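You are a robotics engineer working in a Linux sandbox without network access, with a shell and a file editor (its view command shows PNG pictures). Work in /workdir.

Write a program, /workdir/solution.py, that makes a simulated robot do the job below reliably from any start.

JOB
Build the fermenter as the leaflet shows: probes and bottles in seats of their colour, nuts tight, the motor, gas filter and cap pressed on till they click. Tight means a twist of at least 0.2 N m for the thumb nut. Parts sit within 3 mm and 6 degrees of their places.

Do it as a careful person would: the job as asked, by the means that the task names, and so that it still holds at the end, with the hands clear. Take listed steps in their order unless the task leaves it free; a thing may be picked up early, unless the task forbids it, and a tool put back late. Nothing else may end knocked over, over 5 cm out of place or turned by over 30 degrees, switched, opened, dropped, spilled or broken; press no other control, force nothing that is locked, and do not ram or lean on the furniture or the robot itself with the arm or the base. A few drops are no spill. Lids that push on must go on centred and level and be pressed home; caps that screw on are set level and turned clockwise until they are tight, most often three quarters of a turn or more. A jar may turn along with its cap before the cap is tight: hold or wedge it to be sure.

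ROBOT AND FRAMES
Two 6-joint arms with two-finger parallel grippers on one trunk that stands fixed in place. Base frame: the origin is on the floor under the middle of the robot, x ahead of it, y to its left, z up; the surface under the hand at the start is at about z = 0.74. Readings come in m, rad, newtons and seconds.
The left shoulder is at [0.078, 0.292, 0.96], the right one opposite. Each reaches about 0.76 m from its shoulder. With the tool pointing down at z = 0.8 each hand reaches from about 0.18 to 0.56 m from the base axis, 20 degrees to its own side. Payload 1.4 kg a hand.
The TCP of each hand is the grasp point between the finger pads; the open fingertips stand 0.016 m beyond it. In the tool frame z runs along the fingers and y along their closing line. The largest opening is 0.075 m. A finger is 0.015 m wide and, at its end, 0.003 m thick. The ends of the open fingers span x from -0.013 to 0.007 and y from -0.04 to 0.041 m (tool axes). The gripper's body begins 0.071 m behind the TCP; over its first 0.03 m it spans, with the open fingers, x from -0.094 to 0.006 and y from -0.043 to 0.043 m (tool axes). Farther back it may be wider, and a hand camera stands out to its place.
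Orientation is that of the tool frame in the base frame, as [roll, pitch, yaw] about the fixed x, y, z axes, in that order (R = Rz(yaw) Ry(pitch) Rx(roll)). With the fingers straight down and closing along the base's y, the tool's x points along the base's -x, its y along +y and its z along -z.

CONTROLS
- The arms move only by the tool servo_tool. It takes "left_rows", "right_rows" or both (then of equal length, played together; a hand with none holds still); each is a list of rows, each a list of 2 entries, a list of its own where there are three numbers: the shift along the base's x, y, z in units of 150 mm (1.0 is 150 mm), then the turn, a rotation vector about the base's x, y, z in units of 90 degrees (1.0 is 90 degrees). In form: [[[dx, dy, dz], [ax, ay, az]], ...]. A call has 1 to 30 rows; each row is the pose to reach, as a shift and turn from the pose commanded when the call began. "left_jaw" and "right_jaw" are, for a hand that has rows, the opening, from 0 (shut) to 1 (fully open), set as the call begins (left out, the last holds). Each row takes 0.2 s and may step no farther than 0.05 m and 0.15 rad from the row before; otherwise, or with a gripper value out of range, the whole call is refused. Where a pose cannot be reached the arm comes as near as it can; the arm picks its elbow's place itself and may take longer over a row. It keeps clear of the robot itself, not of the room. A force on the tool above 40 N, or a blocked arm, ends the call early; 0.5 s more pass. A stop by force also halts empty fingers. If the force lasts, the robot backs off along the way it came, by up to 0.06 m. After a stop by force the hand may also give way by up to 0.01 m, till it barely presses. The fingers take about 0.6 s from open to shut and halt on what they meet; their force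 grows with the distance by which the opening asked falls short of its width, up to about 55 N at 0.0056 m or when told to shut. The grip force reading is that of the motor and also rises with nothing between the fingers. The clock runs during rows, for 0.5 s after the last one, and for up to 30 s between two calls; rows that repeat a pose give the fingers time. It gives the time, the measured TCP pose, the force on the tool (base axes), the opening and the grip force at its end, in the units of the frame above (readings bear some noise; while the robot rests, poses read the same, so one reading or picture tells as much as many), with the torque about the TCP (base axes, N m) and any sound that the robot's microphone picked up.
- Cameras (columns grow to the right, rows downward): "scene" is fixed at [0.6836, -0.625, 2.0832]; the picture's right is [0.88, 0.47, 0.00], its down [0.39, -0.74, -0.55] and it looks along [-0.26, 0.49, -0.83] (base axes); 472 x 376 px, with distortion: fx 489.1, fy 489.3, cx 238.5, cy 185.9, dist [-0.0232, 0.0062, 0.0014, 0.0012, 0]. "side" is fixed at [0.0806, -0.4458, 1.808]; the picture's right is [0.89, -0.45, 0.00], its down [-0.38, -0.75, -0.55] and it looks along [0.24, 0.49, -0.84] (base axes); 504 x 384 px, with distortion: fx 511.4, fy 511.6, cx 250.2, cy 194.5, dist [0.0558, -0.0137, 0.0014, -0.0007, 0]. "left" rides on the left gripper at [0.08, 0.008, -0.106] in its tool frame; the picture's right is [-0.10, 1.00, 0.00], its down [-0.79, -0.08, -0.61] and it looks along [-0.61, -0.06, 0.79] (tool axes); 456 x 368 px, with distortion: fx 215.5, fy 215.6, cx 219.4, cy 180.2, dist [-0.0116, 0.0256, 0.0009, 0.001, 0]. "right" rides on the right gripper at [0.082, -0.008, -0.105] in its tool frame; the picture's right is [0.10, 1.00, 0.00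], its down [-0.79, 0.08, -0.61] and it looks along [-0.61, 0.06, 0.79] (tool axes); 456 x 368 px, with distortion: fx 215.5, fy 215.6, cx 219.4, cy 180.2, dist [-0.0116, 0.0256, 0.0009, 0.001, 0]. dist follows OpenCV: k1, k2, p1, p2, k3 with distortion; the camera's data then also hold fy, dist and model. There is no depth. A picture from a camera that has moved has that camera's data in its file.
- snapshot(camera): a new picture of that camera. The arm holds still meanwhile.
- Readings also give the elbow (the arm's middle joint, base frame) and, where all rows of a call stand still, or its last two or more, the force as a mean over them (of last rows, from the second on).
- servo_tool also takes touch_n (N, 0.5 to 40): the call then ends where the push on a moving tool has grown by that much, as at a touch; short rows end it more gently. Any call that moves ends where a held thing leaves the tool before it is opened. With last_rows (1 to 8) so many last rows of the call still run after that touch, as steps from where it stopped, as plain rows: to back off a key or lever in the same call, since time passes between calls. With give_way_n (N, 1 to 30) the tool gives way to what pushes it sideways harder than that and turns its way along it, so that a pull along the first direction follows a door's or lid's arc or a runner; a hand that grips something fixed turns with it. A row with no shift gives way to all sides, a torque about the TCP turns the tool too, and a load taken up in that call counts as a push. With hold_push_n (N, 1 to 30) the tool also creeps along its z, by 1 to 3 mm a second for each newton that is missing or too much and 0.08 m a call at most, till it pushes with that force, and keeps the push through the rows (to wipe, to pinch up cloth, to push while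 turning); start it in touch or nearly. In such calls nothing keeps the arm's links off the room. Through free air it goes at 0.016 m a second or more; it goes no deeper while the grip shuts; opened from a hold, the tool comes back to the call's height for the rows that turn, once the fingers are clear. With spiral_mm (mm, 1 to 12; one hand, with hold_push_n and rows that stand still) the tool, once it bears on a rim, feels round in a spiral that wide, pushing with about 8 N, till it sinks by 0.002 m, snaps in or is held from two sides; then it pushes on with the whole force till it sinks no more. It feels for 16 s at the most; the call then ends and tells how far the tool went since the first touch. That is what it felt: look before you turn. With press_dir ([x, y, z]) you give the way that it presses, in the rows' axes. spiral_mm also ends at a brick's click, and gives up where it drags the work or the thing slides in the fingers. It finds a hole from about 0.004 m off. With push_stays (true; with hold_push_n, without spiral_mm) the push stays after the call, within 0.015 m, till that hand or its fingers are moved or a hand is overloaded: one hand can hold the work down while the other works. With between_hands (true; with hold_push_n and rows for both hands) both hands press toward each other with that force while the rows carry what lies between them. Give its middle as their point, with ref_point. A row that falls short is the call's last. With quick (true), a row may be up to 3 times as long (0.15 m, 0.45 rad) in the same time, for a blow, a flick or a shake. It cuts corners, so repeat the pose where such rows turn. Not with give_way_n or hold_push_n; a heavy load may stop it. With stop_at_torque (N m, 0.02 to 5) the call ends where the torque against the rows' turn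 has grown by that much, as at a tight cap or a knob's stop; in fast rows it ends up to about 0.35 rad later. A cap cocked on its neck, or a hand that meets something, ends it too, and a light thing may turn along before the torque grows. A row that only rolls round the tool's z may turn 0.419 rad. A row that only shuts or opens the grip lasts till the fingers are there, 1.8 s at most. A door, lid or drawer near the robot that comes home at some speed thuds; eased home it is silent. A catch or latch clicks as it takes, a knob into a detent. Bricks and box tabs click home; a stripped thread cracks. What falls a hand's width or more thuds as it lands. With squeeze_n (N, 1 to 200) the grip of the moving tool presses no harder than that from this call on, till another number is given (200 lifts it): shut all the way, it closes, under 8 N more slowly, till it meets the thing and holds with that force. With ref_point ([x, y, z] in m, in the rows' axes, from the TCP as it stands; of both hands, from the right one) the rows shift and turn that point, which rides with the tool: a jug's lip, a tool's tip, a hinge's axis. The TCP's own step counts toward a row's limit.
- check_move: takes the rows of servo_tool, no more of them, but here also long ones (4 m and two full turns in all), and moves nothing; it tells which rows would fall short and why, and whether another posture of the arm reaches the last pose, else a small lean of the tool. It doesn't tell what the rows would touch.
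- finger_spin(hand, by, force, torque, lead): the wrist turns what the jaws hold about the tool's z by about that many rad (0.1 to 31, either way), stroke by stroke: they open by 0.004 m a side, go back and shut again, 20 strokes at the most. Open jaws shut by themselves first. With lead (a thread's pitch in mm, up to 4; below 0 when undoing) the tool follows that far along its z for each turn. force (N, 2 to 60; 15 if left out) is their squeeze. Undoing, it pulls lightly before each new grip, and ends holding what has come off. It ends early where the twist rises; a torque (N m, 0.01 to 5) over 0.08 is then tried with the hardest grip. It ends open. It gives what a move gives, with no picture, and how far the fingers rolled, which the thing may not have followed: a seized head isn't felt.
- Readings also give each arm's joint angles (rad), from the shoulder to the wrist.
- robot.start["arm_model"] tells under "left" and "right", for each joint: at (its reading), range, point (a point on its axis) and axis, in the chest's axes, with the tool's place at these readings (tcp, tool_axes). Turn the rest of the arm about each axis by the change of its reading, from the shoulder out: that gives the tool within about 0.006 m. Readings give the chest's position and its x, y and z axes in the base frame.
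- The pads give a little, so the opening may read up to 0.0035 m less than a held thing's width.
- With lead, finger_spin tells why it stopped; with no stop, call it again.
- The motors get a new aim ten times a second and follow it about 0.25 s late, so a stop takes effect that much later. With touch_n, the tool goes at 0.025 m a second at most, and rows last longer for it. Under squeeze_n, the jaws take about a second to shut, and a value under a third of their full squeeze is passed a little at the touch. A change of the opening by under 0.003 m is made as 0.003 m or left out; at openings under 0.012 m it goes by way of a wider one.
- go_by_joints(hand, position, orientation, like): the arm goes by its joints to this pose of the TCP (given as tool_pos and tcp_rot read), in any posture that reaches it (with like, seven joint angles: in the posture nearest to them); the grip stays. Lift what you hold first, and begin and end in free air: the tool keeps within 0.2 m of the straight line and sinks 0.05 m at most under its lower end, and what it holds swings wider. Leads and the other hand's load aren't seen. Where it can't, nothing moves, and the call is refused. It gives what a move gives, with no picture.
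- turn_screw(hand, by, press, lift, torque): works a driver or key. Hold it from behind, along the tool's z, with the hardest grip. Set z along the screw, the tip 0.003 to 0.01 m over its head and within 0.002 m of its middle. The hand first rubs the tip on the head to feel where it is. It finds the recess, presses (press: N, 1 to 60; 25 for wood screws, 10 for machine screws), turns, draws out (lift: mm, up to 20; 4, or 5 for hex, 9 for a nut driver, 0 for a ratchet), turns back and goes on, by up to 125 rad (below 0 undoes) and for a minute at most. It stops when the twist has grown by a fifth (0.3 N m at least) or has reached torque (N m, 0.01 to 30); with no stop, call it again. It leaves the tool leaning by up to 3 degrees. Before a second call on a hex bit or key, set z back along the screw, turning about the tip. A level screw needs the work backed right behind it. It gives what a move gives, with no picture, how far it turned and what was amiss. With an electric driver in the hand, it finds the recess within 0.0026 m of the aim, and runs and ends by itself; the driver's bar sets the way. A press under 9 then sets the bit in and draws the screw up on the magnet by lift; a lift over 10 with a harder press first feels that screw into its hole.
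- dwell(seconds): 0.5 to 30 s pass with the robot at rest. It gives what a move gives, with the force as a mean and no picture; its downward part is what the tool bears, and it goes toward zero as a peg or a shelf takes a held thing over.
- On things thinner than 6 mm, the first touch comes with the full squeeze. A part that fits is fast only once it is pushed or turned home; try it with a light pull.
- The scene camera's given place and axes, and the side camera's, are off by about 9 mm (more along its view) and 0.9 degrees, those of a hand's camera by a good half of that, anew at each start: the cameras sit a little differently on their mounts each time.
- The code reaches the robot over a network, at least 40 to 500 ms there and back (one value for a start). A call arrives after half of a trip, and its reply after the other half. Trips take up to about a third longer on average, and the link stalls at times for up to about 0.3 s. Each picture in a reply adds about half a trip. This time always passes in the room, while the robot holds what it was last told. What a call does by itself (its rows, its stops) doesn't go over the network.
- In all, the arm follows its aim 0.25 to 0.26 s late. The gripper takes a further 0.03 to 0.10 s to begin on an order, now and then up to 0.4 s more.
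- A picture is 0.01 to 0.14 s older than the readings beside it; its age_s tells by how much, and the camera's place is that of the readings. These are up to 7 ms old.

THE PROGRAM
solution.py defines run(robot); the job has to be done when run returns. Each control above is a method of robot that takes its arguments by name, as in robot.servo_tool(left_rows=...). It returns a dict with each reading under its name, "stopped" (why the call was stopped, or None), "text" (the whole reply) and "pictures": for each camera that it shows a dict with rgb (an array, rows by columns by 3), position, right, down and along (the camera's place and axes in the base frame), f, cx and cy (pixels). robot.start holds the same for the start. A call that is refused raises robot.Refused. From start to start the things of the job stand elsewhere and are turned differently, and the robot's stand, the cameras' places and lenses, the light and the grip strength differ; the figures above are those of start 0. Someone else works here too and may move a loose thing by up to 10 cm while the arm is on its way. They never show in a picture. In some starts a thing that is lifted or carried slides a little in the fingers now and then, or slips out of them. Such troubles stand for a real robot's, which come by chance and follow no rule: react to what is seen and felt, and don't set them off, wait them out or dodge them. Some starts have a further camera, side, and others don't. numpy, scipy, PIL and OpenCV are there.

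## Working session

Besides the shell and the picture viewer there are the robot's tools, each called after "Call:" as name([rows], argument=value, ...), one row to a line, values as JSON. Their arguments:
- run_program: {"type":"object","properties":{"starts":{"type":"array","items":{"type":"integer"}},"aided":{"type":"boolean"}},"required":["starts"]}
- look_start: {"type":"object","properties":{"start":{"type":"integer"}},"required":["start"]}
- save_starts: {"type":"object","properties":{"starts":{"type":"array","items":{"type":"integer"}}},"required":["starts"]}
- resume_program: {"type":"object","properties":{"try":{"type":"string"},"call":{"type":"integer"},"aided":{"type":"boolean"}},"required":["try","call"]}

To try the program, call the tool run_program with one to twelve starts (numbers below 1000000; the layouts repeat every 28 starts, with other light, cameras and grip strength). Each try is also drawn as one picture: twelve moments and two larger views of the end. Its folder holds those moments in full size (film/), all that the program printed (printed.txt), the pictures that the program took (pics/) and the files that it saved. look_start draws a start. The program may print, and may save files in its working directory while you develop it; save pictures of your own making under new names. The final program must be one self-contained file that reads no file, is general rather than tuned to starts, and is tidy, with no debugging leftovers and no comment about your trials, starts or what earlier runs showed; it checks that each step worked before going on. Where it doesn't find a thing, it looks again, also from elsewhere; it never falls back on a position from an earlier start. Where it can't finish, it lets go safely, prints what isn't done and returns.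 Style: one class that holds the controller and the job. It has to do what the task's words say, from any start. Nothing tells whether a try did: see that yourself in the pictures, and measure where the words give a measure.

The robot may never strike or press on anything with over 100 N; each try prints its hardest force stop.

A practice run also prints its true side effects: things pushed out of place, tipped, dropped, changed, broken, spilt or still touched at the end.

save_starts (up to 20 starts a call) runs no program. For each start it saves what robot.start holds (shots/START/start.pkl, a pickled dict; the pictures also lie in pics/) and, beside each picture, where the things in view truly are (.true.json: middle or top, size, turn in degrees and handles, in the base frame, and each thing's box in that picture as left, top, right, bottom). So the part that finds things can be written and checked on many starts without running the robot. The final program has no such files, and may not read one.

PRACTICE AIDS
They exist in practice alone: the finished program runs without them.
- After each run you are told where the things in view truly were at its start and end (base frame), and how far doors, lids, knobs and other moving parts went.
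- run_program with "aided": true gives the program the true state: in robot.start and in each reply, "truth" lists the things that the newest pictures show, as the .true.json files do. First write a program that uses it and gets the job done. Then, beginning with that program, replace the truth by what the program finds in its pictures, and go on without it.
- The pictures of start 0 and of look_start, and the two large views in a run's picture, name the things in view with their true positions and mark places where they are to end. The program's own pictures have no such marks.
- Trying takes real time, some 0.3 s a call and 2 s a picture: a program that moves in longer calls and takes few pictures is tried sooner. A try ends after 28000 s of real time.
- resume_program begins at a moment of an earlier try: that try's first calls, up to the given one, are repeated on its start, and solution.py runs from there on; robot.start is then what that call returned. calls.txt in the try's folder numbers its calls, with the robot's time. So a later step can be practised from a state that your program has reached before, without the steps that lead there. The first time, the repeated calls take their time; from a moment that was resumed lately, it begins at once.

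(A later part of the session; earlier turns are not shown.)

```bash
cd /workdir; cat src/a_head.py src/f_state.py src/g_motion.py
```

```text
"""Builds the bench fermenter with two soft, imprecise arms.

Every part is known by its shape. The hand cameras fit these shapes to the edges in their
pictures; one Kalman filter turns the fits into the places of the parts, the way a part
sits in the fingers, and the errors of the arms and the cameras.
"""
import contextlib
import itertools
from types import SimpleNamespace as Record

import cv2
import numpy as np
from numpy.linalg import inv as inverse
from scipy.spatial import ConvexHull
from scipy.spatial.transform import Rotation

MM = 1e-3
DEG = np.pi / 180
TABLE_Z = 0.74
HANDS = ("left", "right")
UP = np.array([0.0, 0.0, 1.0])


def require(condition, complaint):
    if not condition:
        raise RuntimeError(complaint)


def cheapest(choices):
    """The choice of least cost, or None if none will do."""
    return min((choice for choice in choices if choice.cost < np.inf), key=lambda choice: choice.cost, default=None)


class Builder:
    """The controller and the job."""

    def __init__(self, robot):
        self.robot, self.troubles = robot, (RuntimeError, ValueError, robot.Refused)
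        self.random = np.random.default_rng(0)
        self.nodes, self.covariance, self.views = [], np.zeros((0, 0)), []
        self.clicked, self.whim, self.snags = False, 0, []
        self.arms = [self.add_arm(name, robot.start) for name in HANDS]
        self.read(robot.start)
        for arm in self.arms:
            arm.mount = inverse(forward(arm.chain, arm.joints)) @ camera_pose(robot.start["pictures"][arm.name])
            arm.camera.local = arm.mount
        self.things = [self.add_thing(name) for name in ("robot", "base", "rack", "leaflet")]
        self.trunk, self.base, self.rack, self.leaflet = self.things
        self.trunk.known = True
        self.attach(self.trunk, None, pose(UP * TABLE_Z), doubt((1, 1, 1), (1, 1, 2)))
        self.parts = [self.add_thing(part.name, part) for part in LEAFLET]
        self.things += self.parts

    # ------------------------------------------------------------ what is where (the Kalman filter)

    def add_node(self, parent, spread, **fields):
        node = Record(slot=slice(len(self.covariance), len(self.covariance) + 6), basis=np.eye(6), **fields)
        self.nodes.append(node)
        self.covariance = np.pad(self.covariance, (0, 6))
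        self.attach(node, parent, np.eye(4), spread)
        return node

    def add_thing(self, name, part=None):
        return self.add_node(None, 0, name=name, part=part, shape=SHAPES[name], known=False, seen=False, missed=False,
                             doubted=False, placed=False, done=False, score=0, hunch=None, decoys=[], width=None,
                             play=None, top=None, top_frame=0)

    def add_arm(self, name, start):
        """An arm is a chain of nodes, one for each kind of error, from its stand to its camera."""
        chain = make_chain(start["arm_model"][name], start["chest position"])
        stand = self.add_node(None, doubt((8, 4, 3), (5, 14, 5), pose(chain.points[0])))
        links = self.add_node(stand, doubt(12, 45))
        flange = self.add_node(links, doubt(1.5, 6))
        tool = self.add_node(flange, WOBBLE)
        camera = self.add_node(tool, doubt((4, 4, 7), 6))
        elbow, knuckle, motor = chain.points[2:5]
        sleeves = sleeve(elbow, knuckle, 38 * MM), sleeve(motor, motor + unit(motor - chain.wrist) * 58 * MM, 31 * MM)
        return Record(name=name, chain=chain, stand=stand, links=links, flange=flange, tool=tool, camera=camera,
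                      joints=chain.at, aim=chain.at, offsets=np.zeros(6), slack=np.zeros(6), held=None, grip=0,
                      sleeves=sleeves, drag=np.ones((2, 6)), breakaway=None, calls_in_step=None, parked=False)

    def attach(self, node, parent, local, spread):
        """Sets a node anew, forgetting what was known of it."""
        node.parent, node.local = parent, local
        self.covariance[node.slot] = self.covariance[:, node.slot] = 0
        self.covariance[node.slot, node.slot] = spread

    def unsettle(self):
        """After a hard push, the base may stand a little differently among the things around it."""
        for thing in self.things:
            if thing is self.base or thing.parent is self.base and not thing.placed:
                self.covariance[thing.slot, thing.slot] += doubt((4, 4, 0), (0, 0, 15))

    def rates(self, node):
        """How the errors of all nodes move one of them."""
        rates = np.zeros((6, len(self.covariance)))
        while node:
            rates[:, node.slot] = adjoint(frame_of(node)) @ node.basis
            node = node.parent
        return rates

    def bending(self, arm, joints):
        """How far the joints truly stand from their readings."""
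        return arm.offsets + arm.slack + SAG_PER_LEVER * joint_rates(arm.chain, joints, HAND_MIDDLE)[..., 2]

    def pose_links(self, arm):
        joints = arm.joints + self.bending(arm, arm.joints)
        arm.links.local = forward(arm.chain, joints)
        rates = joint_rates(arm.chain, joints, (0, 0, 0)).reshape(6, 2, 3)
        arm.links.basis = (rates @ arm.links.local[:3, :3]).reshape(6, 6).T

    def tools_at(self, arm, joints):
        bent = joints + self.bending(arm, joints)
        return arm.stand.local @ forward(arm.chain, bent) @ arm.flange.local @ arm.tool.local

    def joints_for(self, arm, tools):
        bent = backward(arm.chain, inverse(arm.stand.local) @ tools @ inverse(arm.flange.local @ arm.tool.local))
        return bent - self.bending(arm, bent - self.bending(arm, bent))

    def read(self, reply):
        """Takes in a reply's readings. What was learnt of an arm's wobble fades as it moves."""
        self.clicked |= any(sound in str(reply.get("heard")) for sound in ("snap", "click"))
        for arm in self.arms:
            reading = {key.removeprefix(arm.name + "_"): value for key, value in reply.items()}
            tool = pose(reading["tool_pos"], Rotation.from_euler("xyz", reading["tcp_rot"]).as_matrix())
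            joints = np.array(reading["joint angles"])[JOINTS]
            joints += np.clip(backward(arm.chain, tool) - joints, -0.006, 0.006)
            moved, arm.joints = joints - arm.joints, joints
            arm.slack = np.clip(arm.slack - moved, -BACKLASH, BACKLASH)
            arm.opening, arm.moment = reading["opening"], reading["moment"]
            keep, wobble = np.exp(-length(moved) / 0.8), arm.tool
            wobble.local = pose(keep * wobble.local[:3, 3], keep * rotation_vector(wobble.local))
            self.covariance[wobble.slot] *= keep
            self.covariance[:, wobble.slot] *= keep
            self.covariance[wobble.slot, wobble.slot] += (1 - keep ** 2) * WOBBLE
            self.pose_links(arm)

    def scene(self, view, without=None):
        things = [(thing.shape, frame_of(thing)) for thing in self.things if thing.known and thing is not without]
        veils = [(veil, frame_of(thing)) for veil, thing in ((TRUNK_VEIL, self.trunk), (FLOOR_VEIL, self.base))
                 if thing.known and thing is not without]
        return things + veils + [(shape, view.camera @ view.tool) for shape in view.hand]

    def spread_in_view(self, arm, node, frame):
        """How the errors of all nodes move a node against a camera, and the covariance of that."""
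        rates = adjoint(inverse(frame)) @ (self.rates(node) - self.rates(arm.camera))
        return rates, rates @ self.covariance @ rates.T

    def correct(self, rates, spread, fit):
        gain = self.covariance @ rates.T @ inverse(np.eye(6) + fit.information @ spread)
        change = gain @ fit.pull
        self.covariance -= gain @ fit.information @ (rates @ self.covariance)
        self.covariance = (self.covariance + self.covariance.T) / 2
        for node in self.nodes:
            node.local = node.local @ pose(*change[node.slot].reshape(2, 3))
        for arm in self.arms:
            arm.offsets = arm.offsets + change[arm.links.slot]
            self.pose_links(arm)

    def observe(self, arm, view, thing):
        """Fits a thing to the newest view, and corrects everything by it if it shows as it should."""
        frame, others = frame_of(thing), self.scene(view, thing)
        rates, spread = self.spread_in_view(arm, thing, frame)
        distance = length(apply(frame, thing.shape.centre) - view.camera[:3, 3])
        spread += doubt(distance, distance / thing.shape.reach, pose(thing.shape.centre)) * 0.4
        fit = fit_shape(view, thing.shape, frame, spread, others)
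        if thing.play is not None and fit.evidence > 8 and (thing is arm.held or fit.support < 0.6):
            shifted = fit_shape(view, thing.shape, frame, spread + thing.play, others)
            oddness = shifted.move @ np.linalg.solve(spread + thing.play, shifted.move)
            hurdle = 0.1 + 1 / fit.evidence if thing is arm.held else 0.02 + min(0.007 * oddness, 0.1)
            if shifted.support > max(fit.support + hurdle + 1 / fit.evidence, 0.44):
                fit, spread = shifted, spread + thing.play
                self.covariance[thing.slot, thing.slot] += thing.play
        thing.seen = fit.support > 0.36 and fit.support > min(0.34 + 0.02 * fit.shift, 0.54)
        thing.missed = not thing.seen and fit.evidence > 14
        if thing.seen:
            self.correct(rates, spread, fit)
            view.camera = frame_of(arm.camera)
        return fit

    def still_picture(self, arm):
        """A picture from a hand's camera, taken anew if the arm has moved since the last readings."""
        for _ in range(3):
            picture = self.robot.snapshot(camera=arm.name)["pictures"][arm.name]
            if length((camera_pose(picture) - forward(arm.chain, arm.joints) @ arm.mount)[:3, 3]) < 1.4 * MM:
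                break
            self.read(self.robot.dwell(seconds=0.5))
        return picture

    def look(self, arm):
        """Takes a picture and corrects everything by the known things in it."""
        view = make_view(self.still_picture(arm))
        view.camera, view.tool, view.arm = frame_of(arm.camera), inverse(arm.camera.local), arm
        view.hand = finger_shape(arm.opening), palm_shape(arm.opening)
        for thing in [self.base, self.rack, *self.parts]:
            thing.seen = thing.missed = False
            if thing.known and remoteness(view, thing.shape, frame_of(thing)) < 0.35:
                self.observe(arm, view, thing)
        view.spread = self.spread_in_view(arm, None, np.eye(4))[1]
        return view

    # ------------------------------------------------------------ moving an arm

    def play(self, arm, aims, opening=None, **options):
        """Sends joint aims as rows of tool poses."""
        if arm.calls_in_step is None:
            self.fall_in_step(arm)
        aims = np.clip(aims, arm.chain.low, arm.chain.high)
        aims = even_rows(arm.chain, [arm.aim, *aims], (140 if options.get("quick") else 47) * MM)
        if opening is not None:
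            options[arm.name + "_jaw"] = float(np.clip(opening / FULL_OPENING, 0, 1))
        arm.parked = False
        for batch in np.array_split(aims, (len(aims) + 29) // 30):
            start, tools = forward(arm.chain, arm.aim), forward(arm.chain, batch)
            shifts, turns = tools[:, :3, 3] - start[:3, 3], rotation_vector(tools @ inverse(start))
            options[arm.name + "_rows"] = np.stack([shifts / 0.15, turns / (90 * DEG)], 1).tolist()
            reply = self.robot.servo_tool(**options)
            self.read(reply)
            arm.aim, arm.calls_in_step = batch[-1], arm.calls_in_step + 1
            if reply["stopped"] or any("out of reach" in key for key in reply):
                arm.calls_in_step = None
                if "force" in str(reply["stopped"]):
                    self.unsettle()
                require(not reply["stopped"], reply["stopped"])
                break

    def fall_in_step(self, arm):
        """Rows count from the commanded pose, which is never read, so now and then it is set to a known one."""
        arm.aim, arm.calls_in_step = np.clip(self.aims_for(arm, arm.joints), arm.chain.low, arm.chain.high), 0
        tool = forward(arm.chain, arm.aim)
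        angles = Rotation.from_matrix(tool[:3, :3]).as_euler("xyz")
        try:
            self.read(self.robot.go_by_joints(hand=arm.name, position=tool[:3, 3].tolist(),
                                              orientation=angles.tolist(), like=np.insert(arm.aim, 2, 0).tolist()))
        except self.robot.Refused:
            arm.calls_in_step = CALLS_IN_STEP

    def aims_for(self, arm, joints, ways=0.0, push=0.0):
        """Where the soft joints are aimed so as to bear what is held, push down, and slide some ways."""
        weight, middle = 0.0, PINCH
        if arm.held:
            weight, middle = arm.held.part.weight, apply(arm.held.local, UP * arm.held.shape.centre[2])
        strain = (weight - push) * joint_rates(arm.chain, joints, middle)[..., 2] / STIFFNESS
        levers = joint_rates(arm.chain, joints, HAND_MIDDLE)[..., 2]
        lag = (FRICTION_LAG + LAG_PER_LEVER * abs(levers)) * (1 + weight / 25) * np.where(ways > 0, *arm.drag)
        return joints + strain + DROOP_PER_LEVER * levers + ways * lag

    def glide(self, arm, path, stride, opening=None, free=True):
        """Follows a path of joint angles with each aim ahead by its joint's friction, which free moves measure."""
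        rows = even_rows(arm.chain, [arm.joints, *path], stride)
        steps = np.diff([arm.joints, *rows], axis=0)
        aims, rest = self.aims_for(arm, rows, np.clip(steps / 0.0008, -1, 1)), self.aims_for(arm, rows[-1])
        self.play(arm, [*aims, aims[-1], aims[-1], rest], opening)
        if free and len(rows) > 2:
            steady = np.array([(steps[-3:] > 0.004).all(0), (steps[-3:] < -0.004).all(0)])
            short = np.clip((rows[-1] - arm.joints) / (aims[-1] - rest + 1e-9), -0.4, 0.4)
            arm.drag = np.clip(arm.drag + (0.1 if arm.held else 0.3) * short * steady, 0.3, 2)

    def slide(self, arm, goal, stride=10 * MM, opening=None, free=True):
        """Moves the tool straight to a pose."""
        start = frame_of(arm.tool)
        move = inverse(start) @ goal
        shares = np.linspace(0, 1, int(length(move[:3, 3]) / stride) + 2)[1:]
        tools = np.array([start @ pose(share * move[:3, 3], share * rotation_vector(move)) for share in shares])
        self.glide(arm, self.joints_for(arm, tools), 1.2 * stride, opening, free)

    def steer(self, arm, miss, tolerance, joints=WRIST[:2]):
        """Nudges wrist joints, which yield smoothly to short pulses, till a function of the tool pose is near zero."""
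        for count in range(8):
            misses = np.array([miss(tool) for tool in self.tools_at(arm, arm.joints + 1e-3 * np.eye(7, 6))])
            if length(misses[6]) < tolerance * (1 + count / 8):
                break
            wanted, before = np.zeros(6), arm.joints
            wanted[joints] = np.clip(np.linalg.solve((misses[joints] - misses[6]).T, -1e-3 * misses[6]), -0.04, 0.04)
            ways = np.sign(wanted) * (abs(wanted) > min(2 * tolerance, 0.9 * abs(wanted).max()))
            pulse = ways * (abs(wanted) / 0.7 + np.where(ways > 0, *arm.breakaway))
            self.play(arm, self.aims_for(arm, before) + np.outer((1, 1, 0.3), pulse))
            short = np.clip(1.1 * (wanted - arm.joints + before) * ways, -0.005, 0.005)
            arm.breakaway = np.clip(arm.breakaway + short * [ways > 0, ways < 0], 0.001, 0.03)

    def set_jaws(self, arm, opening, squeeze=200):
        """Moves the fingers while the arm rests without strain."""
        self.play(arm, [arm.joints] * (8 if opening == 0 else 4), opening, squeeze_n=squeeze)

    def reliefs(self, without=None, fitted=()):
        """Height maps of what stands on the table, as it is now or once some more parts are fitted."""
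        things = [thing for thing in self.things if (thing.known or thing in fitted) and thing is not without
                  and all(thing is not arm.held for arm in self.arms)]
        for thing in things:
            frame = self.final_frame(thing) if thing in fitted else frame_of(thing)
            if abs((frame - thing.top_frame) * (0.1, 0.1, 0.1, 1)).max() > 0.5 * MM:
                thing.top, thing.top_frame = top_view(thing.shape, frame), frame
        return reliefs_of(thing.top for thing in things)

    def hazard(self, arm, joints, opening, reliefs, passing=False):
        """The cost of how near the arm comes to things, at each of some joint angles."""
        points, shares = hand_points(opening, arm.mount)
        tools, moves = self.tools_at(arm, joints), link_moves(arm.chain, joints)
        cost = crowding(reliefs, scatter(tools, points), 1.0 if passing else shares)
        links = [scatter(arm.stand.local @ move, link) for move, link in zip(moves[ELBOW:], arm.sleeves)]
        cost += crowding(reliefs, np.hstack(links))
        near = np.flatnonzero(tools[:, 0, 3] < 0.33)
        as_read = scatter(moves[-1][near] @ arm.chain.tool, points)
        room = (abs(as_read - TRUNK_MIDDLE) - TRUNK_GUARD).max(2).min(1)
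        cost[near] += np.where(room < 0, CROWDING_COST[-1], np.interp(room, (0, 15 * MM), (6, 0)))
        if not passing:
            cost += np.minimum(crowding(reliefs, scatter(tools, SIGHT_LINE)) / 10, 2.5)
        elif arm.held:
            cost += crowding(reliefs, scatter(tools @ arm.held.local, arm.held.shape.skin))
        return cost

    def awkwardness(self, arm, tools, opening, reliefs, passing=False):
        """The cost of tool poses, for the joints and for what stands near; infinite where one won't do."""
        joints = self.joints_for(arm, tools)
        room = joint_room(arm.chain, joints)
        cost = np.where(room > 0.04, 5 * np.clip(1 - room / 0.25, 0, 1) ** 2, np.inf)
        cost += 4 * (joints[:, 4] - np.pi / 2) ** 2
        for snag in self.snags:
            cost += 20 * (abs((tools - snag) * (1, 1, 1, 10)).max((1, 2)) < 0.15)
        for batch in np.array_split(np.flatnonzero(room > 0.04), len(tools) // 300 + 1):
            if len(batch):
                cost[batch] += self.hazard(arm, joints[batch], opening, reliefs, passing)
        return np.where(cost < CROWDING_COST[-1], cost, np.inf)

    def travel(self, arm, goal, opening=None):
        """Takes the tool up, across and down to a pose, with the other arm out of the way."""
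        for other in self.arms:
            if other is not arm:
                self.park(other)
        self.cross(arm, goal, opening)
        if length((frame_of(arm.tool) - goal)[:3, 3]) > 30 * MM:
            self.cross(arm, goal, opening)
        require(length((frame_of(arm.tool) - goal)[:3, 3]) < 40 * MM, "the arm fell short")

    def park(self, arm):
        if not arm.parked:
            side = np.sign(arm.chain.points[0, 1])
            self.cross(arm, pose((0.22, 0.56 * side, 1.04)) @ pointing(side, 0.3))
            arm.parked = True

    def ladder(self, arm, tool, opening, reliefs):
        """Joint angles that lift the tool in steps, with the hazard up to each. The steps go aside from what
        stands close, and lean the tool outward where reach runs short."""
        rungs, hazards = [self.joints_for(arm, tool)], [0]
        while tool[2, 3] < 1.2:
            foot = apply(tool @ arm.held.local, (0, 0, 0)) if arm.held else tool[:3, 3]
            across = unit(np.cross(UP, foot - arm.chain.points[0]))
            tools = RUNGS[:, None] @ hinge(across, -np.arange(0, 20, 2) * DEG, foot) @ tool
            within = joint_room(arm.chain, self.joints_for(arm, tools)) > 0.04
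            ways = np.flatnonzero(within.any(1))
            if not len(ways):
                break
            tools = tools[ways, within.argmax(1)[ways]]
            joints = self.joints_for(arm, tools)
            costs = self.hazard(arm, joints, opening, reliefs, True) + np.where(ways, 0.5, 0.02)
            tool = tools[costs.argmin()]
            rungs.append(joints[costs.argmin()])
            hazards.append(hazards[-1] + costs.min())
        return np.array(rungs), hazards

    def check_reach(self, arm, goal, tolerance):
        nearest = self.tools_at(arm, np.clip(self.joints_for(arm, goal), arm.chain.low, arm.chain.high))
        require(length((nearest - goal)[:3, 3]) < tolerance, "it is out of reach")

    def cross(self, arm, goal, opening=None):
        if arm.calls_in_step is None or arm.calls_in_step >= CALLS_IN_STEP:
            self.fall_in_step(arm)
        self.check_reach(arm, goal, 25 * MM)
        arm.breakaway = np.full((2, 6), 0.009 + 0.001 * (arm.held.part.weight if arm.held else 0))
        start, reliefs, width = frame_of(arm.tool), self.reliefs(), opening or arm.opening
        (up, climb), (down, descent) = self.ladder(arm, start, width, reliefs), self.ladder(arm, goal, width, reliefs)
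        routes = {}
        for height in np.arange(min(start[2, 3], goal[2, 3]), 1.25, RUNG):
            i, j = (int(np.clip(round((height - tool[2, 3]) / RUNG), 0, len(rungs) - 1))
                    for tool, rungs in ((start, up), (goal, down)))
            hazard = self.hazard(arm, even_rows(arm.chain, [up[i], down[j]], 12 * MM), width, reliefs, True)
            routes[i, j] = climb[i] + 5 * hazard.sum() + descent[j]
            if not hazard.any():
                break
        i, j = min(routes, key=routes.get)
        self.glide(arm, [*up[1:i + 1], *down[j::-1]], 35 * MM, opening)
```

```bash
cd /workdir; cat src/h_search.py
```

```text
    # ------------------------------------------------------------ finding things

    def best_view(self, arm, spots, wanted, earlier=(), low=0.98):
        """The high pose, unlike some earlier ones, that shows most of the wanted spots, and how well it shows each."""
        count, shoulder = 900, arm.chain.points[0]
        bearing, radius, height, twist, tilt = self.random.uniform((-1.3, 0.2, low, -1.7, -0.3),
                                                                   (1.3, 0.5, low + 0.08, 1.7, 0.6), (count, 5)).T
        tools = pointing(bearing + twist, tilt) @ hinge((1, 0, 0), self.random.uniform(-0.4, 0.4, count))
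        tools[:, :3, 3] = np.c_[shoulder[0] + radius * np.cos(bearing), shoulder[1] + radius * np.sin(bearing), height]
        reliefs = self.reliefs()
        tools = tools[self.awkwardness(arm, tools, FULL_OPENING, reliefs, True) < 2.5]
        shown = visibility(tools @ arm.camera.local, spots, reliefs[..., 0])
        gain = shown @ wanted
        for joints in earlier:
            gain *= np.minimum(length((self.joints_for(arm, tools) - joints) * (1, 1, 1, 1, 2, 1)), 1.5)
        return tools[gain.argmax()], shown[gain.argmax()]

    def inspect(self, thing, unlike=None):
        """Takes a close, slanting look at a thing, from another side than some earlier view."""
        middle, reliefs = apply(frame_of(thing), thing.shape.centre), self.reliefs()
        heading, tilt, roll, distance = self.random.uniform((-2.8, 0.1, -0.5, 0.05), (2.8, 0.9, 0.5, 0.22), (900, 4)).T
        tools = pose(middle) @ pointing(heading, tilt) @ hinge((1, 0, 0), roll)
        tools[:, :3, 3] -= tools[:, :3, 2] * (distance + thing.shape.reach)[:, None]
        cameras, top = tools @ self.arms[0].camera.local, np.r_[middle[:2], heights_at(reliefs[..., 3], middle)]
        sides, shown = unit(cameras[:, :3, 3] - middle), visibility(cameras, top[None], self.reliefs(thing)[..., 0])
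        costs = 25 * distance + 12 * abs(sides[:, 2] - 0.5) - 20 * shown[:, 0]
        if unlike:
            costs -= 6 * length(sides - unit(unlike.camera[:3, 3] - middle))
        costs = costs + [self.awkwardness(arm, tools, FULL_OPENING, reliefs, True) + arm.parked for arm in self.arms]
        require(np.isfinite(costs.min()), "no camera can get near it")
        side, best = np.unravel_index(costs.argmin(), costs.shape)
        self.travel(self.arms[side], tools[best], FULL_OPENING)
        return self.look(self.arms[side])

    def keep(self, view, sought=None):
        """Keeps a view for finding things, tied to the base."""
        view.open, view.anchor = open_table(view, self.scene(view, sought)), inverse(frame_of(self.base)) @ view.camera
        self.views = self.views[-19:] + [view]

    def observe_fingers(self, arm, view):
        fingers, palm = view.hand
        rates, spread = self.spread_in_view(arm, arm.tool, frame_of(arm.tool))
        spread += doubt(0.2, 3)
        fit = fit_shape(view, fingers, frame_of(arm.tool), spread, [(palm, frame_of(arm.tool))])
        if fit.support > 0.5:
            self.correct(rates, spread, fit)
            view.camera, view.tool = frame_of(arm.camera), inverse(arm.camera.local)

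    def calibrate(self, arm):
        """Learns an arm's errors from views of its own fingers and of the base."""
        spots, earlier = np.mgrid[-0.1:0.11:0.04, -0.14:0.15:0.04, 0.05:0.06].reshape(3, -1).T, []
        for _ in range(14):
            middle = frame_of(self.base)[:3, 3] if self.base.known else (0.38, self.random.uniform(0, 0.2), TABLE_Z)
            self.travel(arm, self.best_view(arm, middle + spots, np.ones(len(spots)), earlier)[0], FULL_OPENING)
            view = self.look(arm)
            self.observe_fingers(arm, view)
            if not self.base.known:
                self.keep(view)
                if self.locate(self.base):
                    self.observe(arm, view, self.base)
                self.base.known, self.views = self.base.seen, []
            if self.base.seen:
                self.observe(arm, view, self.trunk)
                self.keep(view)
                earlier.append(arm.joints)
            if len(earlier) == 4:
                return
        raise RuntimeError("the base is not to be seen")

    def weigh(self, thing, parent, frame, spread):
        """Fits a thing near a pose to the kept views. Returns a sighting, scored by how well they bear it out."""
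        given, trust, evidence, count = spread, 0, 0, 0
        for view in sorted(self.views, key=lambda view: remoteness(view, thing.shape, frame)):
            if remoteness(view, thing.shape, frame) > 0.5 or count == (4 if thing.part else 8):
                break
            to_thing = adjoint(inverse(frame))
            unsure = spread + (doubt(1.2, 4) if self.base.known else to_thing @ view.spread @ to_thing.T)
            fit = fit_shape(view, thing.shape, frame, unsure, self.scene(view, thing))
            trust, evidence = trust + fit.support * fit.evidence, evidence + fit.evidence
            count += fit.evidence > 0
            if fit.support > 0.4:
                gain = spread @ inverse(np.eye(6) + fit.information @ unsure)
                frame = frame @ pose(*(gain @ fit.pull).reshape(2, 3))
                spread = spread - 0.8 * gain @ fit.information @ spread
            if count == 2 and trust < 0.1 * evidence:
                break
        return Record(score=trust / (evidence + 4), trust=trust, parent=parent, frame=frame, spread=given)

    def candidates(self, thing):
        """Poses at which a thing may be, with the node that each rests on and how unsure it is."""
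        part = thing.part
        if part and thing.parent and (part.parent == "base" or self.named(part.parent).placed):
            home = self.home_berth(thing)
            yield home.parent, frame_of(home), doubt((2, 2, 4), (40, 40, 0), pose(thing.shape.centre))
        if part and part.hangs and self.rack.known:
            for berth in self.rack_berths(thing):
                yield self.rack, frame_of(berth), doubt((1, 1, 0.3), (15, 15, 0), pose(UP * part.hangs))
        taken, reach = self.reliefs(self.trunk)[..., 0] > TABLE_Z + MM, (5, 5, 0.2) if part else (15, 25, 0)
        if thing is self.leaflet:
            taken[:map_cells(apply(frame_of(self.base), self.base.shape.high))[0]] = True
        for attitude in [np.eye(4)] + (part.lies if part else []):
            lying, sway = abs(attitude[2, 2]) < 0.9, 1.3 / thing.shape.reach
            headings = np.arange(-24, 25, 3) if not part else np.arange(0, 360, 6 if lying or part.keyed else 360)
            turn = (0, sway, max(60, 5 * sway)) if lying else (0, 0, 60 * (len(headings) > 1))
            spread = doubt(reach, turn, inverse(attitude))
            for frame in likely_places(self.views, thing.shape, attitude, headings * DEG, taken, 5):
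                yield self.base if self.base.known else None, frame, spread

    def tumbles(self, thing, frame):
        """The ways in which a thing can rest on a level surface at about a pose, as candidates."""
        middle = apply(frame, thing.shape.centre)
        ceiling = np.clip(middle[2] - 4 * MM, TABLE_Z + MM, heights_at(self.reliefs()[..., 2], middle) + 5 * MM)
        spot = pose((*middle[:2], LEVELS[LEVELS < ceiling].max()))
        for attitude in [np.eye(4)] + thing.part.lies:
            lying = abs(attitude[2, 2]) < 0.9
            spread = doubt((3, 3, 0.3), (0, 60 * lying, 200 * lying), inverse(attitude))
            for heading in range(0, 360, 30 if lying else 360):
                yield self.base, spot @ hinge(UP, heading * DEG) @ attitude, spread

    def first_sighting(self, thing):
        """The best sighting of a thing in the rack or on the table, where it stands more likely than it lies."""
        best = Record(score=0, frame=np.eye(4))
        for candidate in self.candidates(thing):
            best = max(best, self.weigh(thing, *candidate), key=lambda seen: seen.score * (4 + is_upright(seen.frame)))
            if best.score > 0.6 and thing is not self.leaflet:
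                break
        return best

    def stray_sighting(self, thing, extent):
        """The best sighting of a thing that may have fallen any way up onto anything. Besides meeting edges
        where it should, it has to explain as many edges and pixels as any other good one does."""
        shape, frame, views = thing.shape, frame_of(thing), self.views[-7:]
        for view in views:
            expect(view, self.scene(view))
        strays = stray_poses(views, shape, [np.eye(4)] + thing.part.lies, self.reliefs()[..., 0],
                             apply(frame, shape.centre), extent, self.random)
        if thing.part.reversible:
            strays = strays @ hinge((1, 0, 0), np.pi * (strays[:, 2, 2] < 0), shape.centre)
        spread = doubt(2, 2 / shape.reach, pose(shape.centre))
        candidates = [(self.base, stray, spread) for stray in [frame, *strays]] + list(self.candidates(thing))
        for place in [frame, *strays[:1]]:
            candidates += self.tumbles(thing, place)
        sightings = [self.weigh(thing, *candidate) for candidate in candidates]
        for sighting, decoy in itertools.product(sightings, thing.decoys):
            sighting.score *= length(apply(sighting.frame, shape.centre) - decoy) > 35 * MM or sighting.score > 0.55
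        best = max(sightings, key=lambda sighting: sighting.score)
        good = [sighting for sighting in sightings if sighting.score > max(0.7 * best.score, 0.3)]
        covers = [np.sum([cover(view, shape, sighting.frame) for view in views], 0) for sighting in good]
        for sighting, (gain, area) in zip(good, covers):
            if not thing.part.wall:
                sighting.score *= np.clip(gain / max(np.max(covers, 0)[0], 0.15 * area, 1), 0, 1) ** 2
            sighting.score *= (sighting.trust / max(other.trust for other in good)) ** 0.4
            sighting.score *= 1.05 if sighting.spread is spread else 1.15
        return max(good, key=lambda sighting: sighting.score, default=best)

    def locate(self, thing, enough=0.42, extent=0.12):
        """Looks for a thing in the kept views; for one that was lost, mainly within an extent of its last place."""
        for view in self.views:
            view.camera = frame_of(self.base) @ view.anchor
        lost = thing.part and thing.parent
        best = self.stray_sighting(thing, extent) if lost else self.first_sighting(thing)
        thing.score, thing.hunch = best.score, best.frame[:3, 3] if best.score > 0.2 else None
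        if best.score > enough:
            self.attach(thing, best.parent, inverse(frame_of(best.parent)) @ best.frame,
                        best.spread * (4 if thing is self.base else 1))
            thing.known, thing.doubted = True, bool(lost) or not is_upright(best.frame)
            thing.play = best.spread if thing.part else None
            for view in self.views:
                view.open = np.minimum(view.open, open_table(view, [(thing.shape, best.frame)]))
        return thing.known

    def locate_all(self, enough):
        for name in SEARCH_ORDER:
            for thing in self.things:
                if thing.name == name and not thing.known:
                    self.locate(thing, enough)

    def survey(self, sought, middle, extent, sharpness, limit):
        """Looks over the table from ever new places, around a point first, until some things are found."""
        (x0, y0), (x1, y1) = WORK_AREA
        spots = np.mgrid[x0:x1:0.025, y0:y1:0.025, TABLE_Z + 0.012:1].reshape(3, -1).T
        wanted = 1 / (1 + length((spots - middle)[:, :2] / extent) ** sharpness)
        for view in self.views:
            wanted *= 1 - 0.6 * visibility(view.camera[None], spots, self.reliefs()[..., 0])[0]
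        next_try = 0.45 * wanted.sum()
        for count in range(limit):
            wanted *= heights_at(self.reliefs()[..., 3], spots) < spots[:, 2] + 5 * MM
            low = 0.89 if count > 10 and count % 2 else 0.98
            offers = [(arm, *self.best_view(arm, spots, wanted, low=low)) for arm in self.arms if not arm.held]
            arm, tool, shown = max(offers, key=lambda offer: offer[2] @ wanted / (1 + offer[0].parked))
            self.travel(arm, tool, FULL_OPENING)
            self.keep(self.look(arm))
            wanted *= 1 - 0.7 * shown
            if len(self.views) > 1 and (wanted.sum() < next_try or count % 5 == 4):
                self.locate_all(max(0.45 - 0.008 * count, 0.36))
                if all(thing.known for thing in sought):
                    return
                for thing in sought:
                    if not thing.known and thing.hunch is not None:
                        wanted[length(spots - thing.hunch).argsort()[:4]] += 0.1 * wanted.sum()
                next_try = 0.55 * wanted.sum()

    def search(self, thing):
        """Looks afresh for a thing, from where it was last known outward, and then closely at how it rests."""
        self.views, view, lost_at = [], None, frame_of(thing if thing.parent else self.base)
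        if not thing.known:
            self.survey([thing], lost_at[:3, 3], 0.09 if thing.parent else 1.0, 3.5, 30)
        if not thing.known:
            thing.decoys = []
            raise RuntimeError("it is nowhere to be seen")
        self.views = self.views[-1:]
        with contextlib.suppress(RuntimeError):
            for _ in range(2):
                view = self.inspect(thing, view)
                self.keep(view, thing)
        self.lose(thing)
        if not (view and self.locate(thing, np.clip(0.86 - thing.score - 0.05 * self.whim, 0.33, 0.42), 15 * MM)):
            thing.decoys.append(apply(frame_of(thing), thing.shape.centre))
            thing.local = inverse(frame_of(self.base)) @ lost_at
            raise RuntimeError("what looked like it is something else")
        thing.doubted = False
```

```bash
cd /workdir; cat src/e_parts.py; sed -n 240,256p src/i_job.py
```

```text
# ---------------------------------------------------------------- the hand

FULL_OPENING = 75 * MM
PINCH = np.array([-2.5, 0, 4]) * MM
CROWDING_COST = np.array([0, 0.3, 1, 3, 8, 20, 500])
WOBBLE = doubt(0.5, 2)
RUNG = 30 * MM
RUNGS = np.array([pose(UP * RUNG)] + [pose((*polar(10 * MM, angle), RUNG)) for angle in range(0, 360, 60)])
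DETOUR_COST = 7
CALLS_IN_STEP = 12
ATTEMPTS = 8
SPINS = np.arange(0, 360, 15) * DEG
TRIALS = np.array([(0, 0)] * 2 + [polar(0.55 * np.sqrt(k), 137.5 * k) for k in range(1, 11)]) * MM
TRUNK_MIDDLE, TRUNK_GUARD = (0, 0, 0.828), (0.169, 0.456, 0.036)
TRUNK_VEIL = make_shape(blocks=[(box(-85, 167, -454, 454, 55, 121), "void")])
FLOOR_VEIL = make_shape(blocks=[(box(-400, -210, -1000, 1000, -1, 0), "unknown")])
CAMERA_BODY = np.array([(x, y, z) for x, y, z in np.mgrid[-14:15:7, -14:15:7, -28:1:7].reshape(3, -1).T
                        if y == -14 or z == 0 or abs(x) == y == 14]) * MM
SIGHT_LINE = np.linspace((70, 0, -88), (18, 0, -8), 9) * MM


def pointing(heading, tilt):
    """The attitude of a tool that leans from straight down toward a heading, its camera behind."""
    return hinge(UP, heading) @ hinge((0, 1, 0), np.pi - np.asarray(tilt))


def lifted(tools, height):
    """Tool poses higher up, in the plane of the fingers; close to the trunk, which overhangs the table, also
    farther out."""
    tools = raised(tools, height)
    tools[..., :2, 3] -= height * tools[..., 2:3, 1] * tools[..., :2, 1]
    tools[..., 0, 3] += np.clip(0.195 - tools[..., 0, 3], 0, 0.6 * height)
    return tools


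def aside_and_above(tool, goal):
    """How far the fingers are beside their way down to a goal (x, y), and how far above it."""
    excess = apply(tool - goal, PINCH)[2]
    return np.r_[apply(tool - lifted(goal, max(excess, 0)), PINCH)[:2], excess]


def finger_shape(opening):
    tip = [(6, 0, 14.7), (6, 2.5, 14.7), (-3.3, 0, 16), (-3.3, 2, 16)]
    middle = [(6, 0, -12), (6, 7.3, -12), (-11.2, 0, 9.9), (-11.2, 2.5, 9.9)]
    root = [(6, 0, -50.6), (6, 23.4, -50.6), (-58.8, 0, -60), (-58.8, 22, -60), (6, 0, -60), (6, 23, -60)]
    return make_shape(blocks=[(np.add(corners, (0, opening / MM / 2, 0)) * (1, side, 1), "robot")
                              for corners in (tip + middle, middle + root) for side in (-1, 1)])


def palm_shape(opening):
    inner, outer = opening / MM / 2 - 1, opening / MM / 2 + 25
    return make_shape(blocks=[(box(-94, 7, -48, 48, -100, -52), "void"), (box(-30, 7, inner, outer, -62, -44), "void"),
                              (box(-30, 7, -outer, -inner, -62, -44), "void")])


def finger_back(z):
    """Where the back of a finger is, in mm along the tool's x, at so many mm along its z."""
    return np.interp(z, (-44, -38, -25, -12, 0, 10, 16), (-94, -68, -43, -29, -18, -11, -3))


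def hand_points(opening, camera):
    """Points on the fingers, palm, wrist and camera, each with the share of a margin that it
    should keep above what lies under it."""
    points = []
    for z in (16, 13, 10, 5, 0, -6, -12, -18, -25, -31, -38, -44, -56):
        back, thickness = finger_back(z), np.interp(z, (-50, -12, 16), (23.5, 7.3, 2.3))
        xs = np.linspace(back, 6 if z < 16 else 2, int((6 - back) / 9) + 2)
        points += [(x, side * (opening / MM / 2 + y), z) for x in xs for y in (0, thickness) for side in (-1, 1)]
    points += itertools.product((-94, -60, -27, 6), (-46, -23, 0, 23, 46), (-54, -85))
    points += [(*np.add(polar(40, a), (-44, 0)), z) for a in range(0, 360, 45) for z in range(-120, -281, -32)]
    points += [(x, camera[1, 3] / MM * x / 80, -114) for x in range(10, 75, 8)]
    points = np.vstack([np.array(points) * MM, apply(camera, CAMERA_BODY)])
    return points, np.clip((5 * MM - points[:, 2]) / (50 * MM), 0, 1)


def sleeve(start, end, radius):
    """Points around a straight link."""
    around = hinge(unit(end - start), np.arange(8) * 45 * DEG)[:, :3, :3] @ unit(np.cross(end - start, UP)) * radius
    return np.vstack([spot + around for spot in np.linspace(start, end, int(length(end - start) / 0.03) + 2)])


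def scatter(frames, points):
    """Many points in each of many frames."""
    return points @ frames[:, :3, :3].swapaxes(1, 2) + frames[:, None, :3, 3]


def crowding(reliefs, spots, shares=1.0):
    """For each set of spots, the cost of the narrowest margin around the things that it breaks."""
    broken = spots[..., 2:] < heights_at(reliefs, spots) + np.outer(shares, MARGINS).astype(np.float32)
    return CROWDING_COST[broken.any(1).sum(1)]


# ---------------------------------------------------------------- the parts (mm, degrees, newtons)

POSTS = [polar(77.9, angle) for angle in (0, 110, -110)]
PORTS = {paint: polar(36, 72 * k) for k, paint in enumerate(("red", "green", "blue", "yellow", "black"))}
SEATS = {"orange": (55.3, 110), "blue": (55.3, -110), "black": (-65.8, -112.8)}
RACK_HOLES = 0, -45, -90, -135, -180
WIDE_HOLE, RACK_PLATE = 45, 20
DECK, RACK_TOP, HEAD_TOP, PORT_TOP, BOSS_TOP, POST_TOP = 14.3, 120.3, 10.8, 22, 30, 148.3
LEVELS = TABLE_Z + np.array([0, DECK, RACK_TOP, 134.6]) * MM


def bottle_shape(paint):
    return make_shape([stack((18, 52.5, "white"), ((18, 11.2), 60.5, "white"), (13.5, 76, paint))])


SHAPES = {
    "robot": make_shape([stack((48, 250, "robot"), at=(60, y), foot=119) for y in (-300, 300)],
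                        [(box(-85, 163, -450, 450, 55, 119), "robot")]),
    "leaflet": make_shape(blocks=[([(x, y, z) for x, z in ((0, 5.5), (2, 4), (150.6, 265.5), (152.6, 264))
                                    for y in (-210, 210)], "paper")]),
    "base": make_shape([tube(60.4, 65.7, DECK, 41, "black"), tube(11.2, 15.4, DECK, 34.2, "black", SEATS["black"])]
                       + [tube(18.5, 22.3, DECK, 34.1, paint, SEATS[paint]) for paint in ("orange", "blue")]
                       + [stack((3.9, POST_TOP, "steel"), at=post, foot=DECK) for post in POSTS],
                       [(box(-87.5, 97.3, -135.2, 134.6, 5.3, DECK), "white")]),
    "rack": make_shape([disc(14.6, RACK_TOP, "steel", (0, WIDE_HOLE))],
                       [(box(-24, 24, -206.8, 72.8, 100.3, RACK_TOP), "white"),
                        (box(-24, 24, -206.8, -201.6, 3.7, 100.3), "white"),
                        (box(-24, 24, 67.6, 72.8, 3.7, 100.3), "white"),
                        (box(-34, 34, -206.8, 72.8, 0, 3.7), "white")]),
    "vessel": make_shape([tube(53.6, 58.1, 96.9, 105, "glass")]),
    "cage": make_shape([tube(43.1, 49.6, 1.5, 2.5, "steel"), tube(43.1, 49.6, 86, 87.6, "steel")]),
    "ring": make_shape([(0, 0, [(59, 0, "red"), (62.8, 0, "red"), (62.8, 16, "red"), (51.9, 16, "red"),
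                                (51.9, 10, "maroon"), (59, 10, "maroon"), (59, 0, "maroon")])]),
    "head": make_shape([tube(14.35, 18.85, HEAD_TOP, BOSS_TOP, "steel"), disc(14.35, HEAD_TOP, "void")]
                       + [tube(5.4, 10.35, HEAD_TOP, PORT_TOP, paint, at) for paint, at in PORTS.items()]
                       + [disc(5.4, HEAD_TOP, "void", at) for at in PORTS.values()]
                       + [disc(4.8, HEAD_TOP, "hole", post) for post in POSTS],
                       [([(*np.add(at, polar(radius, angle)), z) for z in (0, HEAD_TOP)
                          for at, radius, step in [((0, 0), 63.9, 10)] + [(post, 13.2, 20) for post in POSTS]
                          for angle in range(0, 360, step)], "steel")]),
    "nut": make_shape([(0, 0, [(r, z, "gold") for r, z in ((4.7, 0), (8.5, 0), (8.5, 8.5), (13.2, 8.5), (13.2, 19),
                                                           (4.7, 19), (4.7, 0))])]),
    "stirrer": make_shape([stack((8.2, 8.6, "chrome"), (3, 96.5, "chrome"), (13.6, 112.4, "chrome"),
                                 (17.9, 134, "chrome"), (5.7, 144, "gold"))]),
    "yellow probe": make_shape([stack((2.4, 90.5, "steel"), (8.8, 120, "yellow"))]),
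    "blue probe": make_shape([stack((4.9, 100.5, "steel"), (8.8, 131.6, "blue"), (4.7, 140, "gold"))]),
    "black tube": make_shape([stack((3, 108.4, "steel"), (8.8, 131.5, "black"), (2.6, 142, "steel"))]),
    "green tube": make_shape([stack((4.6, 17, "steel"), (3, 106.4, "steel"), (8.8, 135.7, "green"),
                                    (2.8, 146, "steel"))]),
    "condenser": make_shape([stack((4.6, 24.3, "steel"), (8.8, 43.4, "red"), (11, 86.4, "steel"),
                                   ((11, 8.9), 89.4, "steel"), (5.9, 100, "steel"))]),
    "motor": make_shape([stack((16, 12.3, "steel"), (19.6, 51.3, "black"), ((19.6, 13.9), 56.8, "black"),
                               (7.9, 57, "steel"))]),
    "cap": make_shape([(0, 0, [(0, 12, "maroon"), (6.3, 12, "maroon"), (6.3, 0, "maroon"), (11.85, 0, "red"),
                               (11.85, 17.2, "red"), (0, 17.2, "red")])]),
    "filter": make_shape([(0, 0, [(0, 0, "white"), (7.8, 0, "white"), (7.8, 14, "white"), (13, 14, "white"),
                                  (13, 20.5, "white"), (11.1, 24.4, "white"), (7, 24.4, "green"),
                                  (2.1, 24.4, "white"), (2.1, 35, "white"), (0, 35, "white")])]),
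    "acid bottle": bottle_shape("orange"),
    "alkali bottle": bottle_shape("blue"),
    "vial": make_shape([stack((10.9, 42, "beige"), ((10.9, 7.5), 48.7, "beige"), (9.3, 64, "black"))]),
}


def resting(shape, slope):
    """The pose, on a level surface, of a shape that touches it with its axis at a slope in degrees."""
    turn = pose(turn=(0, (90 - slope) * DEG, 0))
    return pose((-apply(turn, shape.centre)[0], 0, -apply(turn, shape.points)[:, 2].min())) @ turn


def step(name, parent, seat, gates, pinch, width, wall=0, tilts=(-20, 50), weight=0.2, lies=(), hangs=0,
         foot=0, spare=18, release=7, clear=0, drop=0, aim=0.3, keyed=False, reversible=False, sways=False,
         rolls=False, loose=False, clicks=False):
    """One step of the leaflet.

    seat: where the part's foot ends, in the frame of its parent.
    gates: the narrow places on the way there, as (height on the part, height on the parent).
    pinch, width, wall: the height, thickness and distance from the axis of what the fingers take.
    tilts: how far the hand may lean against the axis of the standing part.
    lies: the slopes of its axis at which it can rest, other than upright.
    hangs, foot: the height of the collar by which it hangs in the rack, and of a foot that can catch there.
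    spare, release: how much wider than the part the fingers open to take it and to let it go.
    clear: a height on the parent that the part has to pass over.
    drop: how far it slides by itself at the end, where the fingers can't follow.
    aim: how exactly it has to meet a gate.
    keyed, reversible: whether it fits one way round only, and whether it is the same upside down.
    sways, rolls: whether it is apt to sway about its foot as the fingers close, and to roll between them.
    loose, clicks: whether it has to be centred in a wide seat, and whether it has to click.
    """
    return Record(name=name, parent=parent, seat=np.array(seat) * MM, gates=np.array(gates) * MM, pinch=pinch * MM,
                  width=width * MM, wall=wall * MM, tilts=tilts, weight=weight, hangs=hangs * MM, foot=foot * MM,
                  spare=spare * MM, release=release * MM, clear=clear * MM, drop=drop * MM, aim=aim * MM,
                  keyed=keyed, reversible=reversible, sways=sways, rolls=rolls, loose=loose, clicks=clicks,
                  lies=[resting(SHAPES[name], slope) for slope in lies])


def probe_step(name, paint, collar, pinch, slope, width=17.6, **others):
    return step(name, "head", (*PORTS[paint], PORT_TOP - collar), [(0, PORT_TOP)], pinch, width, tilts=(-20, 55),
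                hangs=collar, lies=[slope], **others)


LEAFLET = [
    step("vessel", "base", (0, 0, DECK), [(0, 41)], 98, 6, wall=55.5, tilts=(-10, 40), weight=3.6, lies=[0],
         clear=POST_TOP, aim=0.8, loose=True),
    step("cage", "vessel", (0, 0, 5), [(0, 105)], 86.5, 5.5, wall=46.8, tilts=(-10, 55), weight=0.6, lies=[0],
         drop=27.5, release=4, aim=1.2, reversible=True, rolls=True, loose=True),
    step("ring", "vessel", (0, 0, 93), [(0, 101)], 17, 11, wall=57.4, tilts=(-10, 35)),
    step("head", "base", (0, 0, 123.8), [(0, POST_TOP)], 30, 37.7, tilts=(0, 35), weight=3.3, spare=4.5, release=4.5,
         aim=0.5, keyed=True),
    *[step("nut", "base", (*post, 141.4), [(0, POST_TOP)], 18, 27, lies=[35, 0, -90]) for post in POSTS],
    step("stirrer", "head", (0, 0, BOSS_TOP - 112.4), [(0, BOSS_TOP), (96.5, BOSS_TOP)], 129, 36, weight=0.8,
         hangs=112.4, lies=[4], aim=0.4),
    probe_step("yellow probe", "yellow", 90.5, 115, 4),
    probe_step("green tube", "green", 106.4, 132, 2.3, foot=17),
    probe_step("black tube", "black", 108.4, 128, 3),
    probe_step("blue probe", "blue", 100.5, 128, 2.2),
    step("motor", "stirrer", (0, 0, 134), [(0, 144)], 42, 39.5, weight=1.0, clicks=True, lies=[0, -90]),
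    probe_step("condenser", "red", 24.3, 103, 0, width=11.8, spare=6.5, sways=True),
    step("cap", "condenser", (0, 0, 89.4), [(0, 100)], 16, 23.7, clicks=True, lies=[0, -90]),
    step("filter", "green tube", (0, 0, 135.7), [(0, 146)], 21, 26, clicks=True, lies=[22, 0, -42]),
    step("acid bottle", "base", (*SEATS["orange"], DECK), [(0, 34.1)], 74.5, 27, weight=0.5, lies=[0]),
    step("alkali bottle", "base", (*SEATS["blue"], DECK), [(0, 34.1)], 74.5, 27, weight=0.5, lies=[0]),
    step("vial", "base", (*SEATS["black"], DECK), [(0, 34.1)], 62, 19.5, lies=[0]),
]
SQUEEZE, LIGHT_PUSH, FIRM_PUSH = 40, 3.5, 29
SPREAD_IN_CAGE = 69 * MM
THREAD_PITCH, THREAD_LENGTH = 1.25 * MM, 7.6 * MM
TIGHT_TWIST, SLIPPING_TWIST = 0.4, 0.3
SEARCH_ORDER = ["base", "rack", "leaflet", "condenser", "yellow probe", "green tube", "blue probe", "black tube",
                "ring", "head", "vessel", "cage", "acid bottle", "alkali bottle", "motor", "stirrer", "vial", "filter",
                "cap", "nut"]


def grips(part, upright, waist=None):
    """The poses of the tool in a part's frame in which it can be held, and the drawback of each."""
    upright = upright or part.wall > 0
    tilts = range(part.tilts[0], part.tilts[1] + 1, 5) if upright else range(-180, 180, 6)
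    sides = (-part.wall, part.wall) if part.wall else (0,)
    headings = range(0, 360, 18) if part.keyed else (0,)
    pinch, width = waist or (part.pinch if upright else part.pinch - 3 * MM, part.width)
    choices = list(itertools.product(tilts, (0,) if upright else (0, 4, 8), sides, headings))
    tools = np.array([pose((0, side, pinch)) @ pointing(heading * DEG, tilt * DEG) @ pose(-PINCH - UP * shy * MM)
                      for tilt, shy, side, heading in choices])
    drawbacks = np.array([min(((tilt - 8) / 18) ** 2, 5) + shy / 3 for tilt, shy, _, _ in choices])
    if waist:
        drawbacks += abs(pinch - 0.6 * SHAPES[part.name].height) / (10 * MM) + 40 * MM / width
    x, y, z = np.moveaxis(scatter(inverse(tools), SHAPES[part.name].points) / MM, -1, 0)
    fouled = (x < 7) & (x > finger_back(z) - 1) & (z < np.where(abs(y) > width / MM / 2 + 2.5, 17, -48))
    usable = upright | ~fouled.any(1)
    return tools[usable], drawbacks[usable]


def waists(shape):
    """Further places at which a turned shape can be held once it has fallen, as (height, width)."""
    r0, z0, r1, z1 = shape.bands[:, 2:6].T
    for height in np.arange(7 * MM, shape.height - 3 * MM, max(shape.height / 10, 6 * MM)):
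        yield height, 2 * np.maximum(r0, r1)[abs(z0 + z1 - 2 * height) < abs(z1 - z0) + 12 * MM].max()


def make_berth(parent, local, gates=(), clear=0.0, home=False):
    """A place to put a part, with its gates as (height on the part, lift at which it is met)."""
    gates = [(height, level - height - local[2, 3]) for height, level in gates]
    rise = max(clear - local[2, 3], 10 * MM, *(entry for _, entry in gates)) + 13 * MM
    allowance = min([7 * MM] + [0.42 * entry for _, entry in gates])
    return Record(parent=parent, local=local, gates=gates, rise=rise, allowance=allowance, home=home, spin=0, felt=0)
    def check_hold(self, arm):
        """Sees that a thing is still held and how it sits in the fingers, even if it has slid or swung far."""
        thing = arm.held
        require(self.is_gripped(arm, thing), "it slipped out of the fingers")
        view = self.look(arm)
        if thing.missed:
            slips = self.random.normal(0, (8 * MM, MM, 8 * MM, 0.15, 0.6, 0.15), (80, 6)) * np.c_[0:1:80j]
            holds = [pose(PINCH + slip[:3], slip[3:]) @ pose(-PINCH) @ thing.local for slip in slips]
            others = self.scene(view, thing)
            fits = [fit_shape(view, thing.shape, frame_of(arm.tool) @ hold, thing.play, others) for hold in holds]
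            scores = [fit.support * fit.evidence / (fit.evidence + 4) for fit in fits]
            unmoved = scores[0] > 0.17 and arm.opening > 0.7 * arm.grip
            require(unmoved or max(scores) > 0.45, "it does not show in the fingers as it should")
            best = np.argmax(scores) if max(scores) > scores[0] + 0.2 else 0
            if scores[best] > 0.44:
                self.attach(thing, arm.tool, holds[best] @ pose(*fits[best].move.reshape(2, 3)), thing.play / 4)
                self.observe(arm, view, thing)
```

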